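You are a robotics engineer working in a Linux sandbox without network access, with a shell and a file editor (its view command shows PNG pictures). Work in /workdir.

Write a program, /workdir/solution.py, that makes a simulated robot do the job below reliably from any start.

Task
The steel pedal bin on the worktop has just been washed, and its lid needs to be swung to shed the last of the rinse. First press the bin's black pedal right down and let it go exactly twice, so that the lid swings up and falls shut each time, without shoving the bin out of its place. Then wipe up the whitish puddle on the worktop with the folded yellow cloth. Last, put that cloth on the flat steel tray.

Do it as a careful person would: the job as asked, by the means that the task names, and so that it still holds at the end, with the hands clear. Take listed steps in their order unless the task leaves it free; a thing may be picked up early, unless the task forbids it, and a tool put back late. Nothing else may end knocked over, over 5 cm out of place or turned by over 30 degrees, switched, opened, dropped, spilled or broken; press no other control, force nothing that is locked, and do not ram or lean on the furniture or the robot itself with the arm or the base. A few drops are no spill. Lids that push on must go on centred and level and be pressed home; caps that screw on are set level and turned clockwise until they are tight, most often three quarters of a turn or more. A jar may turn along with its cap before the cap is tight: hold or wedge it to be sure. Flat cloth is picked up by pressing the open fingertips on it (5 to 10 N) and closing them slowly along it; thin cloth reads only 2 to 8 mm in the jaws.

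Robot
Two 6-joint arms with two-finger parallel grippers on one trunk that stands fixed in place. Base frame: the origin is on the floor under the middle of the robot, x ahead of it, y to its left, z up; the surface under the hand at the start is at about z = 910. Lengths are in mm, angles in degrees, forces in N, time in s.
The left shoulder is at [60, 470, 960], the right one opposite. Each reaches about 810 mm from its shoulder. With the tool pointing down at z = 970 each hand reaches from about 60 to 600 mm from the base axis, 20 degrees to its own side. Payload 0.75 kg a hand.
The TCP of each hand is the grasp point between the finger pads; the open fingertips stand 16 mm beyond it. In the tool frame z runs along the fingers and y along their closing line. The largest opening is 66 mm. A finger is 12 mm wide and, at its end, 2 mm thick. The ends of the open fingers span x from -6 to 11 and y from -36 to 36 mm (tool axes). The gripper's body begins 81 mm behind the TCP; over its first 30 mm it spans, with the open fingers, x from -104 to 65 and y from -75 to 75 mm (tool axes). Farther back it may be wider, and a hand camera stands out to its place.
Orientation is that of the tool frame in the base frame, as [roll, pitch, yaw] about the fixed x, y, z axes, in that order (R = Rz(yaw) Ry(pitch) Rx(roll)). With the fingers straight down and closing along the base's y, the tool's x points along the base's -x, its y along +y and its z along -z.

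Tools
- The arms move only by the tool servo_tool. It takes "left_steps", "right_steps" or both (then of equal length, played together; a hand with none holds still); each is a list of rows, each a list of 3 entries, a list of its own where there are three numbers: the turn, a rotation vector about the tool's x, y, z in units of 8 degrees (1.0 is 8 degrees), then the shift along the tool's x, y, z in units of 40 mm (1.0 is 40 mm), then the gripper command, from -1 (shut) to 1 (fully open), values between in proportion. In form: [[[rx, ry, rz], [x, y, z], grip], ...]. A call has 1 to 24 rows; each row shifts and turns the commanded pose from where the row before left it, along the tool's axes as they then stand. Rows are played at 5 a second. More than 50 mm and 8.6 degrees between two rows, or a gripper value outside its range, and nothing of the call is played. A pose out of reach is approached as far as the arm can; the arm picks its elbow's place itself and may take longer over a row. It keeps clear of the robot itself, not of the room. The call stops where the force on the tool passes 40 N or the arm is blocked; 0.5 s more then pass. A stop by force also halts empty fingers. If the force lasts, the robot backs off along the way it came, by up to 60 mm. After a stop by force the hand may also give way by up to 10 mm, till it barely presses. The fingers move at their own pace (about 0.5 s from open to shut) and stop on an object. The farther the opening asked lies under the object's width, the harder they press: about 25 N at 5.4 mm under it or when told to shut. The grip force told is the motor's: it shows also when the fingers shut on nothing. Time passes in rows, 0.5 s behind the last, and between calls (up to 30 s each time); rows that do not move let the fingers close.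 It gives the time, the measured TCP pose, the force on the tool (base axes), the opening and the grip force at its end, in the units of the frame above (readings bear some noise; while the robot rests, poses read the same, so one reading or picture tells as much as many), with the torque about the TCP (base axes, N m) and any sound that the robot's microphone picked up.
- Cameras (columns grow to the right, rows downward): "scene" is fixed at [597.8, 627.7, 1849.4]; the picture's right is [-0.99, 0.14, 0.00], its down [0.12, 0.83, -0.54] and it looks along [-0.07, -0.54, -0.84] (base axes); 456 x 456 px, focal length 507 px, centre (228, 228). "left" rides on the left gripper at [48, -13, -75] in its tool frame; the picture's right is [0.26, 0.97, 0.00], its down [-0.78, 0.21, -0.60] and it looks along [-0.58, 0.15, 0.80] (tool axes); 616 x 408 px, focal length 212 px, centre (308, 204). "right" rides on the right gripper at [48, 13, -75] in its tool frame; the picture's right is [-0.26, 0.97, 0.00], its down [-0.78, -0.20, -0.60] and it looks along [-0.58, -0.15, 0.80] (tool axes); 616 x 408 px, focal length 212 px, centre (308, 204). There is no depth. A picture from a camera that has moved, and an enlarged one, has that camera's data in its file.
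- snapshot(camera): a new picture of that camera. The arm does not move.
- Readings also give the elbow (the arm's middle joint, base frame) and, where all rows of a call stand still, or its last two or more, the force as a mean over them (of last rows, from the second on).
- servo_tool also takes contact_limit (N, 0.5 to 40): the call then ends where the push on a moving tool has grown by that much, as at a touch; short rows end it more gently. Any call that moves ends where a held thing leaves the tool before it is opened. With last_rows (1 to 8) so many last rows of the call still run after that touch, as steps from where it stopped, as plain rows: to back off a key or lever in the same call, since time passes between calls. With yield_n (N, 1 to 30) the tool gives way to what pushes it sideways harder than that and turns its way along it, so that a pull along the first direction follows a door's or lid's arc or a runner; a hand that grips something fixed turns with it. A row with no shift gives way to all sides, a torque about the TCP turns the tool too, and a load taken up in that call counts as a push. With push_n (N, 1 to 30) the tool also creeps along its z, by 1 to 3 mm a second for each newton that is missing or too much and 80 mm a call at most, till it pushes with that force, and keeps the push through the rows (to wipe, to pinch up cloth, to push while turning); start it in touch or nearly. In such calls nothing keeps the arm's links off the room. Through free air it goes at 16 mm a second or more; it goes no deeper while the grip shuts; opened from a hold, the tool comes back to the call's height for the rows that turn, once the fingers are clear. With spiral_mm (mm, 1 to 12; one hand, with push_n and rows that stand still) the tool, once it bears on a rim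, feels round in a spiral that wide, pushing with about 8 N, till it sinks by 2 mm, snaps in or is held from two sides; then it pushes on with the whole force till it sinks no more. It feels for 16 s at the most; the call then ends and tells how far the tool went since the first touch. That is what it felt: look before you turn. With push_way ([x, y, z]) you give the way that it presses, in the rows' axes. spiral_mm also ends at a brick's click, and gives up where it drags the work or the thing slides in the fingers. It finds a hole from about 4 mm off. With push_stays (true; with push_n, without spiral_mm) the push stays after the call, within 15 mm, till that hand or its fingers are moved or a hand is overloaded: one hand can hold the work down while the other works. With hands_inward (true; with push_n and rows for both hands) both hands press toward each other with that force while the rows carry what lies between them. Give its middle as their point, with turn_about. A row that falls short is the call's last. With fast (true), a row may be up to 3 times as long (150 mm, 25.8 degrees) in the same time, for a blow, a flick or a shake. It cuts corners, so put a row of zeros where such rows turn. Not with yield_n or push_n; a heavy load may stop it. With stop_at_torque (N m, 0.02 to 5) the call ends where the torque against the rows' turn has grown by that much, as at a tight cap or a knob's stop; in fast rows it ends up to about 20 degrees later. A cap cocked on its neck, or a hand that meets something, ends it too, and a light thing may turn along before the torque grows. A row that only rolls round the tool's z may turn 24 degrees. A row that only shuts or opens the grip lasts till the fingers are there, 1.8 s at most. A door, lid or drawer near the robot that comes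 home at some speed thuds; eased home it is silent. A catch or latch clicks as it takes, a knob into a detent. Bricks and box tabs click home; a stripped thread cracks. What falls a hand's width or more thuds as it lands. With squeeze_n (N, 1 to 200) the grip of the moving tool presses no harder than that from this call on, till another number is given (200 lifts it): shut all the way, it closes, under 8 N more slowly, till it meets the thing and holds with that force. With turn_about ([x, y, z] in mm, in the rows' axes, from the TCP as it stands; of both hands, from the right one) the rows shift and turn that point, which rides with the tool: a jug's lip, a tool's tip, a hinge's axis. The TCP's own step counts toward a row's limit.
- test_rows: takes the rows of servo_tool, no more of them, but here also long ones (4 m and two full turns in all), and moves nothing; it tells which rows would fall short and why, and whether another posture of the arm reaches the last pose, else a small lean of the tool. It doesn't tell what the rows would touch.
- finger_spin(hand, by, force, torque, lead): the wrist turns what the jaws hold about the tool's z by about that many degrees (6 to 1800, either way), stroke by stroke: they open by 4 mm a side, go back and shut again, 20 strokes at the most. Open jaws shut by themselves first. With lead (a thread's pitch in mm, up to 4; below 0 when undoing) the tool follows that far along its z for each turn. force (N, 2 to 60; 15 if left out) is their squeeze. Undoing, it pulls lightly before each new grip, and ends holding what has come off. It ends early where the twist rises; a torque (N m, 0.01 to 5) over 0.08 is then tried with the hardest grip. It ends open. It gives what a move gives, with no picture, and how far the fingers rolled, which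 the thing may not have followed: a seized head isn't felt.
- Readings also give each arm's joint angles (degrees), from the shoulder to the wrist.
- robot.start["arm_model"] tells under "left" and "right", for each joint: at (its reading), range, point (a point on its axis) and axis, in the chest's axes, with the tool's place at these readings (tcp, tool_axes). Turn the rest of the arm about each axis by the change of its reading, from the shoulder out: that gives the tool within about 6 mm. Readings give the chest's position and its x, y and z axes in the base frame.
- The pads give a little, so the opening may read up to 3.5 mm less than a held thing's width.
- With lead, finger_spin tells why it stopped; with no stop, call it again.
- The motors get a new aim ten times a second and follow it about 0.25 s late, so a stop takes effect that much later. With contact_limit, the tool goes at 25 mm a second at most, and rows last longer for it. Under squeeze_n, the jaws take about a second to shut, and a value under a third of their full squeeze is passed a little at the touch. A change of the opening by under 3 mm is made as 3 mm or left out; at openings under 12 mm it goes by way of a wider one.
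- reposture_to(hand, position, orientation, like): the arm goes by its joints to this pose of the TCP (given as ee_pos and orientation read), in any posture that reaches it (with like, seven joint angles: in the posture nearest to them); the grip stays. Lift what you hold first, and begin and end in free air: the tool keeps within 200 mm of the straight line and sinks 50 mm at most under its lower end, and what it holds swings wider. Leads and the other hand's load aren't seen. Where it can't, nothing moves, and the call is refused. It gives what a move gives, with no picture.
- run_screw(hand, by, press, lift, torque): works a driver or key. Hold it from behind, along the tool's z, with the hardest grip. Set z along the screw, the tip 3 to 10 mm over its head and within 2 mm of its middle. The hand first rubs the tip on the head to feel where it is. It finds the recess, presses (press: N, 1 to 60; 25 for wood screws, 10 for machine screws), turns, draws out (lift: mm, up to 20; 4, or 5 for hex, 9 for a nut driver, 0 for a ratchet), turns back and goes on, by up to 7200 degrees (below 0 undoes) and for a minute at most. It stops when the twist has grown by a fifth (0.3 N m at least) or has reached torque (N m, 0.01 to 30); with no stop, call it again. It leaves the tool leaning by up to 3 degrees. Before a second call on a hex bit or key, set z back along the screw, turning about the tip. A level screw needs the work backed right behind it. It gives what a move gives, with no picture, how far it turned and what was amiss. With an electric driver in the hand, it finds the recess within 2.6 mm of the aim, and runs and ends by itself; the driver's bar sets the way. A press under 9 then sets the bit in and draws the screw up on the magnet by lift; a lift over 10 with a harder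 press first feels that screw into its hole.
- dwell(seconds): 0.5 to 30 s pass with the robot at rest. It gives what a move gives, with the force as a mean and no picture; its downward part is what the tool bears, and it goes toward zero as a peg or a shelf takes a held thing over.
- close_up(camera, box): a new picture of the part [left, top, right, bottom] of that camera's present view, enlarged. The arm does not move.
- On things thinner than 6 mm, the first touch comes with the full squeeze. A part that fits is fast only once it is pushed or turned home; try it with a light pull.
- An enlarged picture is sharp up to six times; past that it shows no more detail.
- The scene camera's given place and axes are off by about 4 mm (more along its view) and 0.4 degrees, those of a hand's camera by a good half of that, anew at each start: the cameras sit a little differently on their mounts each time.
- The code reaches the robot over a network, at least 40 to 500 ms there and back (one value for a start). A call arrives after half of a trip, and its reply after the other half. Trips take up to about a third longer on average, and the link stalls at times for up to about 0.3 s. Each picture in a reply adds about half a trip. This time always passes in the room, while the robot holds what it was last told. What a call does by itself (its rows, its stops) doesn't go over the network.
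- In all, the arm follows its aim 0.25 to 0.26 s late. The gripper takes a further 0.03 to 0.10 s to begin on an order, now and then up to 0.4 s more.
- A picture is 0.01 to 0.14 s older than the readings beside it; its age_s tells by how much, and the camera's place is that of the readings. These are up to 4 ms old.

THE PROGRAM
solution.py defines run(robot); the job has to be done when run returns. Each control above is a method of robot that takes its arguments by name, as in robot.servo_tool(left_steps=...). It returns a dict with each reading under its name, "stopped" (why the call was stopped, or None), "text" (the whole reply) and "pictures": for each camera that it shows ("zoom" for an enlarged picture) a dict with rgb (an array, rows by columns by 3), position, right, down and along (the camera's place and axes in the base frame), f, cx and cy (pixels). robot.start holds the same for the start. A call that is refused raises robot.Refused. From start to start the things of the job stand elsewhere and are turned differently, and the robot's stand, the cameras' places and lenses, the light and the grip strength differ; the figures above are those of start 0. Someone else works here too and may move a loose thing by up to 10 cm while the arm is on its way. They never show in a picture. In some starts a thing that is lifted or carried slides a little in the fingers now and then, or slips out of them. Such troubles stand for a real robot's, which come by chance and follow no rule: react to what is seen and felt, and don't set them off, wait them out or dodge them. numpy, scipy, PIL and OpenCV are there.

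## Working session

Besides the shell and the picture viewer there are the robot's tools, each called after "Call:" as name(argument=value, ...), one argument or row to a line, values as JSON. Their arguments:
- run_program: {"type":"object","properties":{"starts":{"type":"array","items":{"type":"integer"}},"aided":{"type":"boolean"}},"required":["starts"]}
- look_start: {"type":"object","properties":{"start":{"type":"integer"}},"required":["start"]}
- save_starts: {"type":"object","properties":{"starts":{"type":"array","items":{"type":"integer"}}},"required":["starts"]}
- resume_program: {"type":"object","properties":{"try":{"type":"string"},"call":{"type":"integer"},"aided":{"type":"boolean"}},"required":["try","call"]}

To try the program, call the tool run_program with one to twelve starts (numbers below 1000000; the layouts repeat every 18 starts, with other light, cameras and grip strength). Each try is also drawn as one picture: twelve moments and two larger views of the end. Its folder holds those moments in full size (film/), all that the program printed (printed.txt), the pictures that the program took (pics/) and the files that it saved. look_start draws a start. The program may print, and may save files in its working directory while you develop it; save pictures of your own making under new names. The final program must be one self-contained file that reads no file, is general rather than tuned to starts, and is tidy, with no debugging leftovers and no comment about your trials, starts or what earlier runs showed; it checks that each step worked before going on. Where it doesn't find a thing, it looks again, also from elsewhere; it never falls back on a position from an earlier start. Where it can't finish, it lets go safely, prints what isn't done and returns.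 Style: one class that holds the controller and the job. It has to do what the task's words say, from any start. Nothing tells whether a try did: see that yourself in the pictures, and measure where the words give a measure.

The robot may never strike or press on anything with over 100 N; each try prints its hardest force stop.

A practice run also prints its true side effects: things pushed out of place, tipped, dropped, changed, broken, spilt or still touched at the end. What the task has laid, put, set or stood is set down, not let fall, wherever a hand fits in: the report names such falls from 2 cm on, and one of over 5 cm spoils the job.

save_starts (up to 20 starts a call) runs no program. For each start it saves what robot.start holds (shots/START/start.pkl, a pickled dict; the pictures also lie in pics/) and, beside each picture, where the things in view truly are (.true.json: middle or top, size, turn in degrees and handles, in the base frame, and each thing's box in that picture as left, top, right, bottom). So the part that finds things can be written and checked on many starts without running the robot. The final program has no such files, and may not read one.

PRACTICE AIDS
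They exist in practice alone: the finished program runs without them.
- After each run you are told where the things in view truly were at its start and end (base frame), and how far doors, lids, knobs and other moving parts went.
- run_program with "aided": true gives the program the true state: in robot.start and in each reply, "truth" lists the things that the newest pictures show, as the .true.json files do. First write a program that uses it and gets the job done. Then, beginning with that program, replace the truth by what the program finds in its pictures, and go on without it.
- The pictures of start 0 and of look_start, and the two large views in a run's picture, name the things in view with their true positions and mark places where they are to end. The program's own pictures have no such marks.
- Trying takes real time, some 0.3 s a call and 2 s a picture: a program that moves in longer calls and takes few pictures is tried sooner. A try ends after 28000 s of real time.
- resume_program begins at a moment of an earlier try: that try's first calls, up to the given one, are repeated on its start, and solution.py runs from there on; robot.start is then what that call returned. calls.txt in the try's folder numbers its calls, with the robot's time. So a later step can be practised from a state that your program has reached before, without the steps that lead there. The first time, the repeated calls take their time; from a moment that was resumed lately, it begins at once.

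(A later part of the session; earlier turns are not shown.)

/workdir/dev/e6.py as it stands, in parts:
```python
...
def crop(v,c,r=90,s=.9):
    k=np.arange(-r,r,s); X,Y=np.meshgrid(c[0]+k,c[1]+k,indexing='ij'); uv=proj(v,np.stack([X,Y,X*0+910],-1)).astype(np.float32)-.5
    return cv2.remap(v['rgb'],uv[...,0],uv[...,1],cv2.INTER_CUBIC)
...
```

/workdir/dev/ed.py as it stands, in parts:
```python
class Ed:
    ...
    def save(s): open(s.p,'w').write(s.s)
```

View /workdir/t.png

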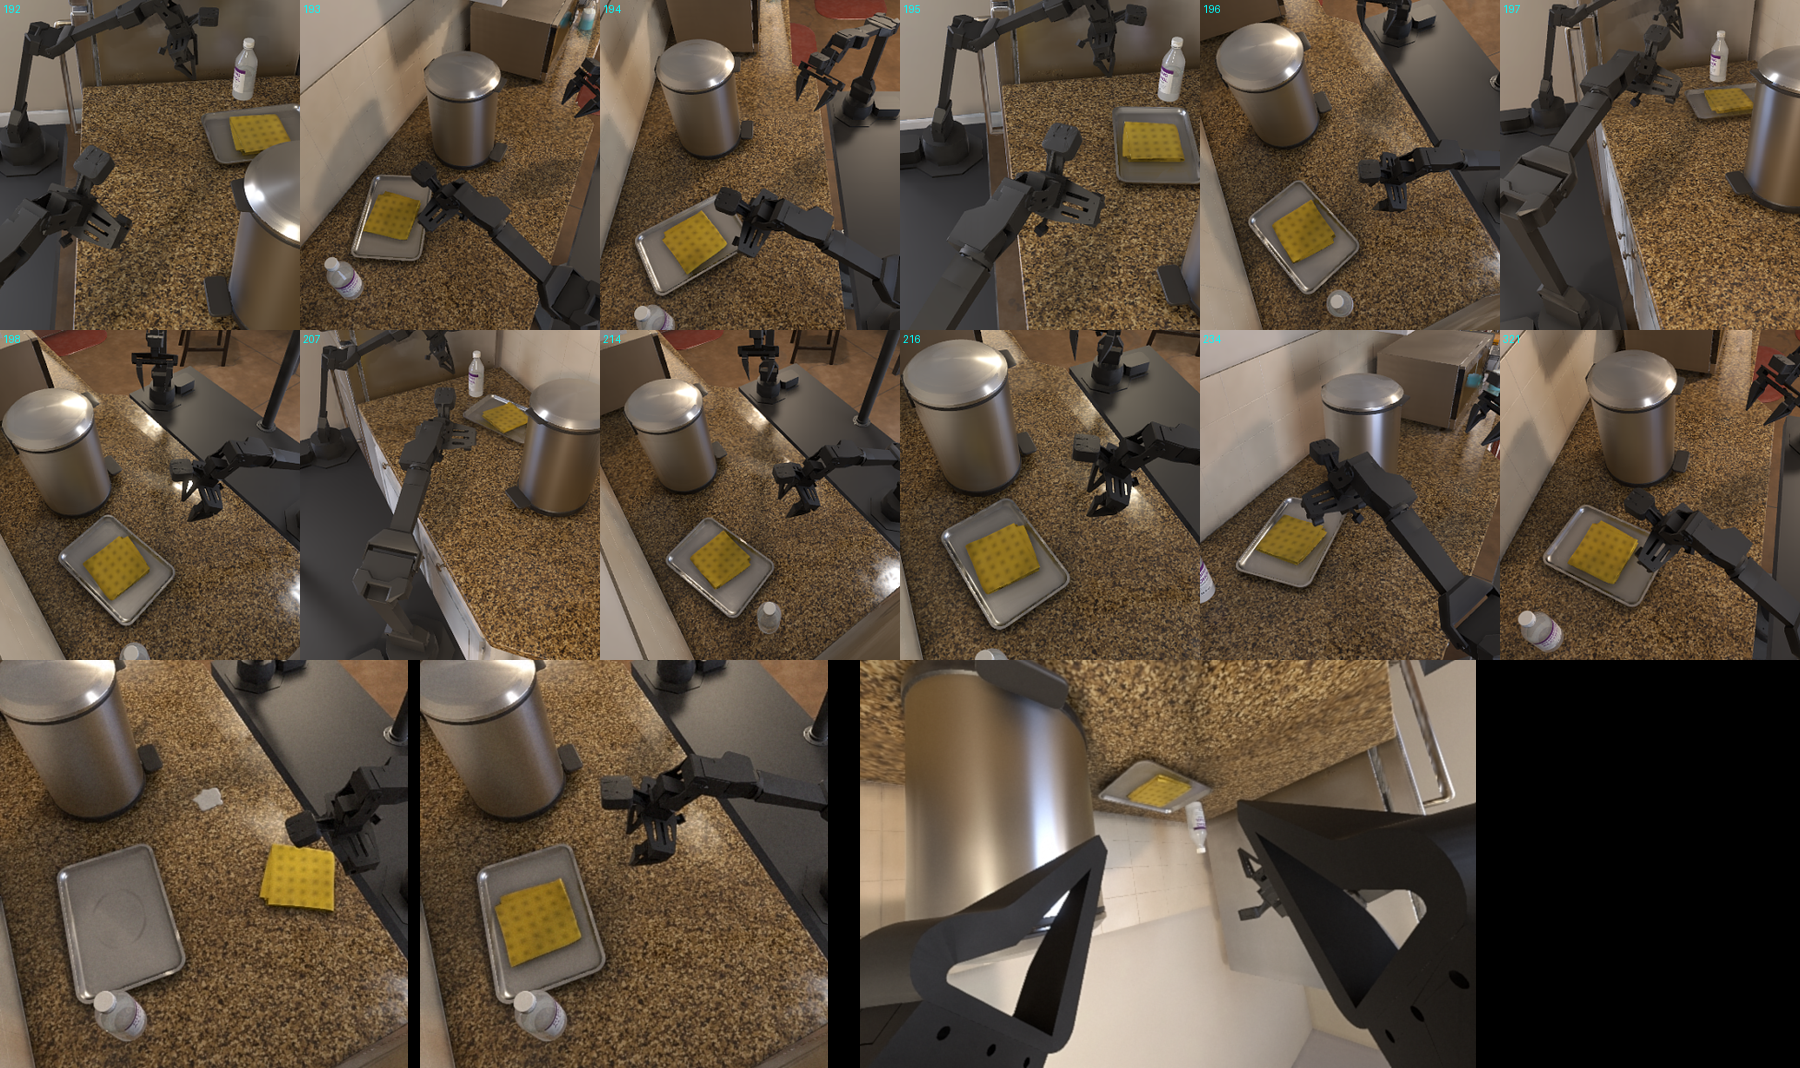

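```bash
cd /workdir && for d in runs/042_* runs/043_*; do echo -n "${d##*start}:$(grep -c dwell $d/calls.txt) "; done; echo; sed -n '88,122p' runs/043_start216/calls.txt | tr '\n' ';'; python - <<'EOF'
import glob
from PIL import Image,ImageDraw
ds=sorted(glob.glob('runs/042_*')+glob.glob('runs/043_*'))
M=Image.new('RGB',(6*300,4*150+300))
for k,d in enumerate(ds):
    im=Image.open(sorted(glob.glob(d+'/pics/*_right.png'))[-1]).convert('RGB').crop((190,0,550,180)).resize((300,150),Image.LANCZOS)
    ImageDraw.Draw(im).text((3,3),d.split('start')[1],fill=(0,255,255)); M.paste(im,(300*(k%6),150*(k//6)))
z=sorted(glob.glob('runs/043_start216/pics/*_zoom.png'))[-6:]
for k,f in enumerate(z):
    im=Image.open(f).convert('RGB').resize((300,300),Image.LANCZOS); ImageDraw.Draw(im).text((3,3),f[-12:],fill=(0,255,255)); M.paste(im,(300*k,600))
M.save('t.png')
EOF
md5sum solution.py dev/main.py runs/043_start216/solution.py
```

```text
180:2 181:2 182:2 183:2 184:2 185:2 186:2 187:2 188:2 189:2 190:2 191:2 192:2 193:2 194:2 195:2 196:2 197:2 198:2 207:2 214:2 216:2 234:2 654321:2 
88 116.6 s servo_tool;89 116.7 s close_up;90 116.9 s snapshot;91 120.7 s servo_tool;92 121.9 s servo_tool;93 123.5 s servo_tool;94 124.3 s servo_tool;95 125.0 s servo_tool;96 125.8 s servo_tool;97 126.7 s servo_tool;98 127.5 s servo_tool;99 128.4 s servo_tool;100 129.2 s servo_tool;101 129.9 s servo_tool;102 131.1 s servo_tool;103 131.9 s servo_tool;104 133.3 s servo_tool;105 134.9 s servo_tool;106 138.0 s servo_tool;107 140.2 s servo_tool;108 140.3 s close_up;109 140.5 s snapshot;110 141.1 s snapshot;111 145.3 s servo_tool;112 145.3 s close_up;113 145.7 s snapshot;114 147.9 s servo_tool;115 148.7 s servo_tool;116 150.3 s servo_tool;117 151.8 s servo_tool;118 153.8 s servo_tool;119 154.6 s servo_tool;120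 156.0 s servo_tool;121 158.8 s servo_tool;122 158.8 s close_up;5d9c28ef3da70d98da3b6d86a0f8e099  solution.py
5d9c28ef3da70d98da3b6d86a0f8e099  dev/main.py
5d9c28ef3da70d98da3b6d86a0f8e099  runs/043_start216/solution.py
```

View /workdir/t.png

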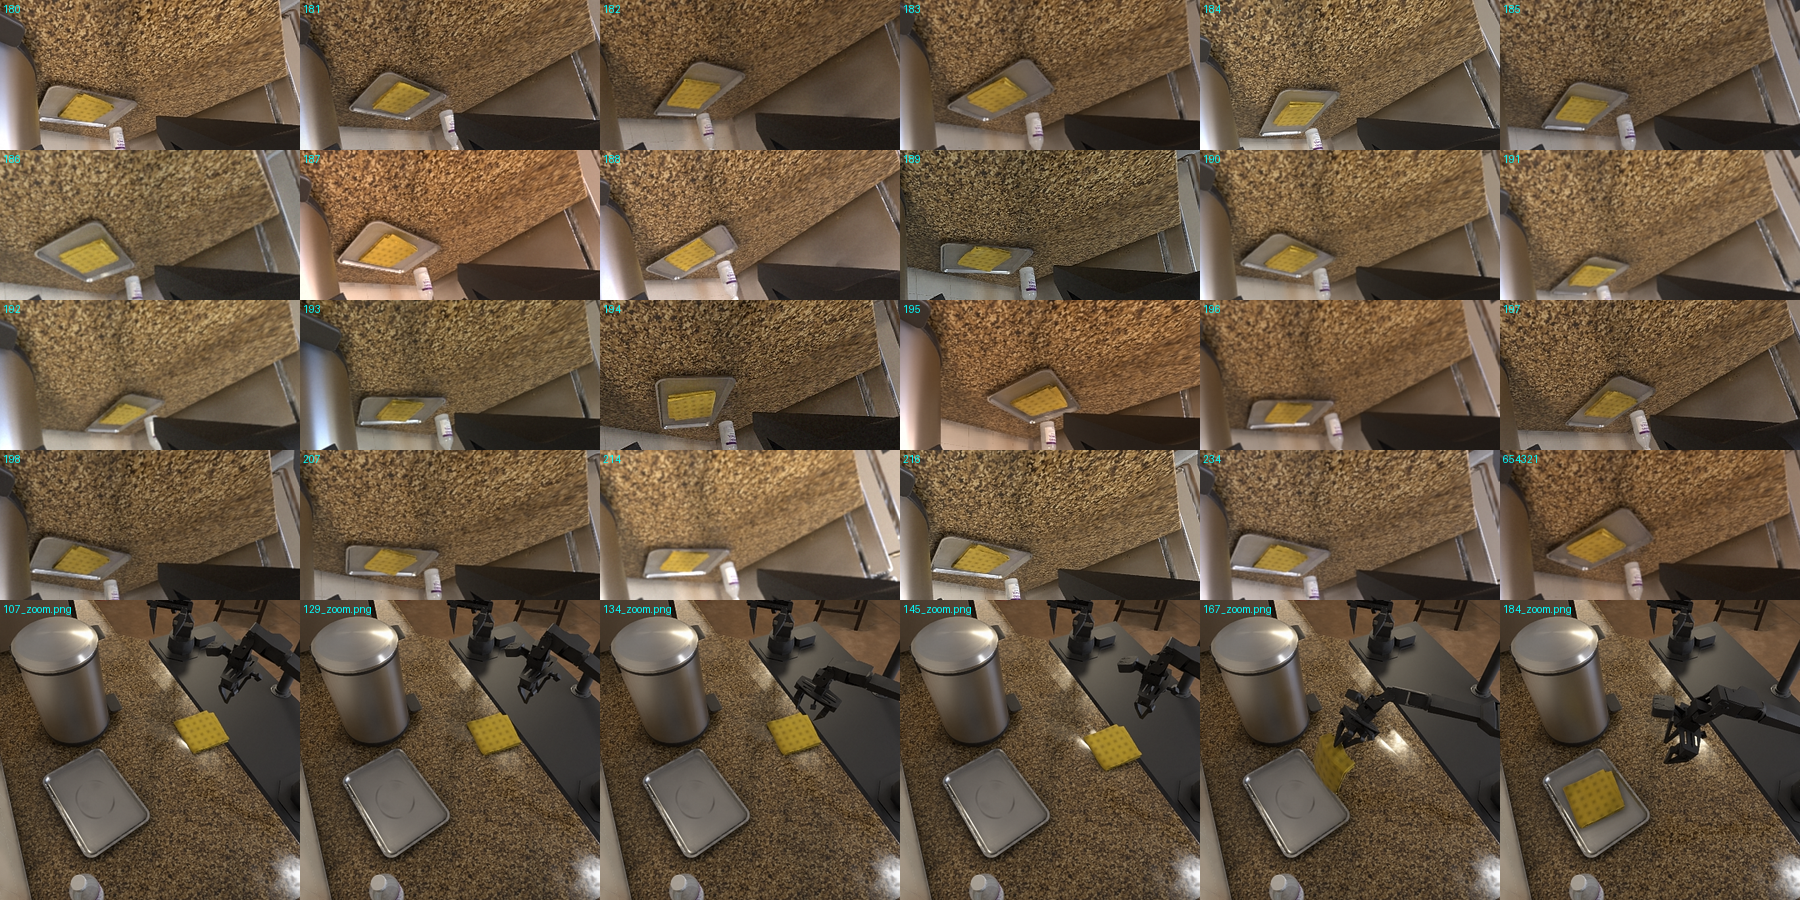

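```bash
cd /workdir && cat > solution.py <<'EOF'
def run(robot):
    s = robot.start
    print(s['stopped'], s['left_ee_pos'], s['left_gripper_width'], s['left_gripper_force'], [l for l in s['text'].split('\n') if not l.startswith(('left_', 'right_', 'chest', 't:'))][:4])
EOF
```

```text
(no output)
```

Call:
resume_program(
  try="runs/043_start216",
  call=104,
)

```text
start 216: the program ran to its end; ended at 133 s after 0 calls; force stops 0; side effects: spare rag is still touched; picture: runs/044_start216/film.png
truly, at the start (base frame, mm): pedal middle [550.0, -150.0, 949.0], turned to -0.0 degrees (shut 0.0, open 6.0); folded cleaning cloth middle [476.0, 197.0, 920.0], turned -95.0 degrees; steel serving tray middle [747.0, 191.0, 919.0], turned -169.0 degrees; microwave door middle [527.0, -914.0, 1064.0], turned to 0.0 degrees (shut 0.0, open 100.0); cutlery drawer middle [553.0, -776.0, 757.0], slid to 0.0 (shut 0.0, open 360.0)
truly, at the end (base frame, mm): pedal middle [550.0, -150.0, 949.0], turned to -0.0 degrees (shut 0.0, open 6.0); folded cleaning cloth middle [291.0, 95.0, 926.0], turned -93.0 degrees; steel serving tray middle [747.0, 191.0, 919.0], turned -169.0 degrees; pedal bin lid middle [699.0, -150.0, 1273.0], turned to -0.0 degrees (shut 0.0, open 94.0); gadget drawer middle [453.0, -170.0, 757.0], slid to 0.0 (shut 0.0, open 360.0); pedal bin middle [700.0, -150.0, 1082.0], turned -90.0 degrees; towel drawer middle [453.0, 400.0, 757.0], slid to 0.0 (shut 0.0, open 360.0)
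truly, parts that move: pedal turns from 0 (shut) to 6 (open) degrees: -0 at the start, -0 to 6.5 on the way, -0 at the end; microwave door turns from 0 (shut) to 100 (open) degrees: 0 at the start, 0 to 0 on the way, 0 at the end; cutlery drawer slides from 0 (shut) to 360 (open) mm: 0 at the start, 0 to 0 on the way, 0 at the end; towel drawer slides from 0 (shut) to 360 (open) mm: 0 at the start, 0 to 0 on the way, 0 at the end; pedal bin lid turns from 0 (shut) to 94 (open) degrees: -0 at the start, -0 to 41.2 on the way, -0 at the end; gadget drawer slides from 0 (shut) to 360 (open) mm: 0 at the start, 0 to 0 on the way, 0 at the end
None [215.6, 101.3, 931.3] 22.8 27.5 ["left joints allow a turn about the tool's z of: [210.0, -130.0]"]
```

Call:
resume_program(
  try="runs/043_start216",
  call=105,
)

```text
start 216: the program ran to its end; ended at 135 s after 0 calls; force stops 0; side effects: spare rag is still touched; picture: runs/045_start216/film.png
truly, at the start (base frame, mm): pedal middle [550.0, -150.0, 949.0], turned to -0.0 degrees (shut 0.0, open 6.0); folded cleaning cloth middle [476.0, 197.0, 920.0], turned -95.0 degrees; steel serving tray middle [747.0, 191.0, 919.0], turned -169.0 degrees; microwave door middle [527.0, -914.0, 1064.0], turned to 0.0 degrees (shut 0.0, open 100.0); cutlery drawer middle [553.0, -776.0, 757.0], slid to 0.0 (shut 0.0, open 360.0)
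truly, at the end (base frame, mm): pedal middle [550.0, -150.0, 949.0], turned to -0.0 degrees (shut 0.0, open 6.0); folded cleaning cloth middle [322.0, 97.0, 939.0], turned -93.0 degrees; steel serving tray middle [747.0, 191.0, 919.0], turned -169.0 degrees; pedal bin lid middle [699.0, -150.0, 1273.0], turned to -0.0 degrees (shut 0.0, open 94.0); gadget drawer middle [453.0, -170.0, 757.0], slid to 0.0 (shut 0.0, open 360.0); towel drawer middle [453.0, 400.0, 757.0], slid to 0.0 (shut 0.0, open 360.0); pedal bin middle [700.0, -150.0, 1082.0], turned -90.0 degrees
truly, parts that move: pedal turns from 0 (shut) to 6 (open) degrees: -0 at the start, -0 to -0 on the way, -0 at the end; microwave door turns from 0 (shut) to 100 (open) degrees: 0 at the start, 0 to 0 on the way, 0 at the end; cutlery drawer slides from 0 (shut) to 360 (open) mm: 0 at the start, 0 to 0 on the way, 0 at the end; pedal bin lid turns from 0 (shut) to 94 (open) degrees: -0 at the start, -0 to -0 on the way, -0 at the end; gadget drawer slides from 0 (shut) to 360 (open) mm: 0 at the start, 0 to 0 on the way, 0 at the end; towel drawer slides from 0 (shut) to 360 (open) mm: 0 at the start, 0 to 0 on the way, 0 at the end
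None [250.0, 102.2, 961.4] 22.2 26.9 ["left joints allow a turn about the tool's z of: [200.0, -140.0]"]
```

```bash
cd /workdir && cp dev/main.py solution.py && md5sum solution.py runs/043_start216/solution.py runs/042_start180/solution.py && python -c "import ast;ast.parse(open('solution.py').read());print('ok')"
```

```text
5d9c28ef3da70d98da3b6d86a0f8e099  solution.py
5d9c28ef3da70d98da3b6d86a0f8e099  runs/043_start216/solution.py
5d9c28ef3da70d98da3b6d86a0f8e099  runs/042_start180/solution.py
ok
```

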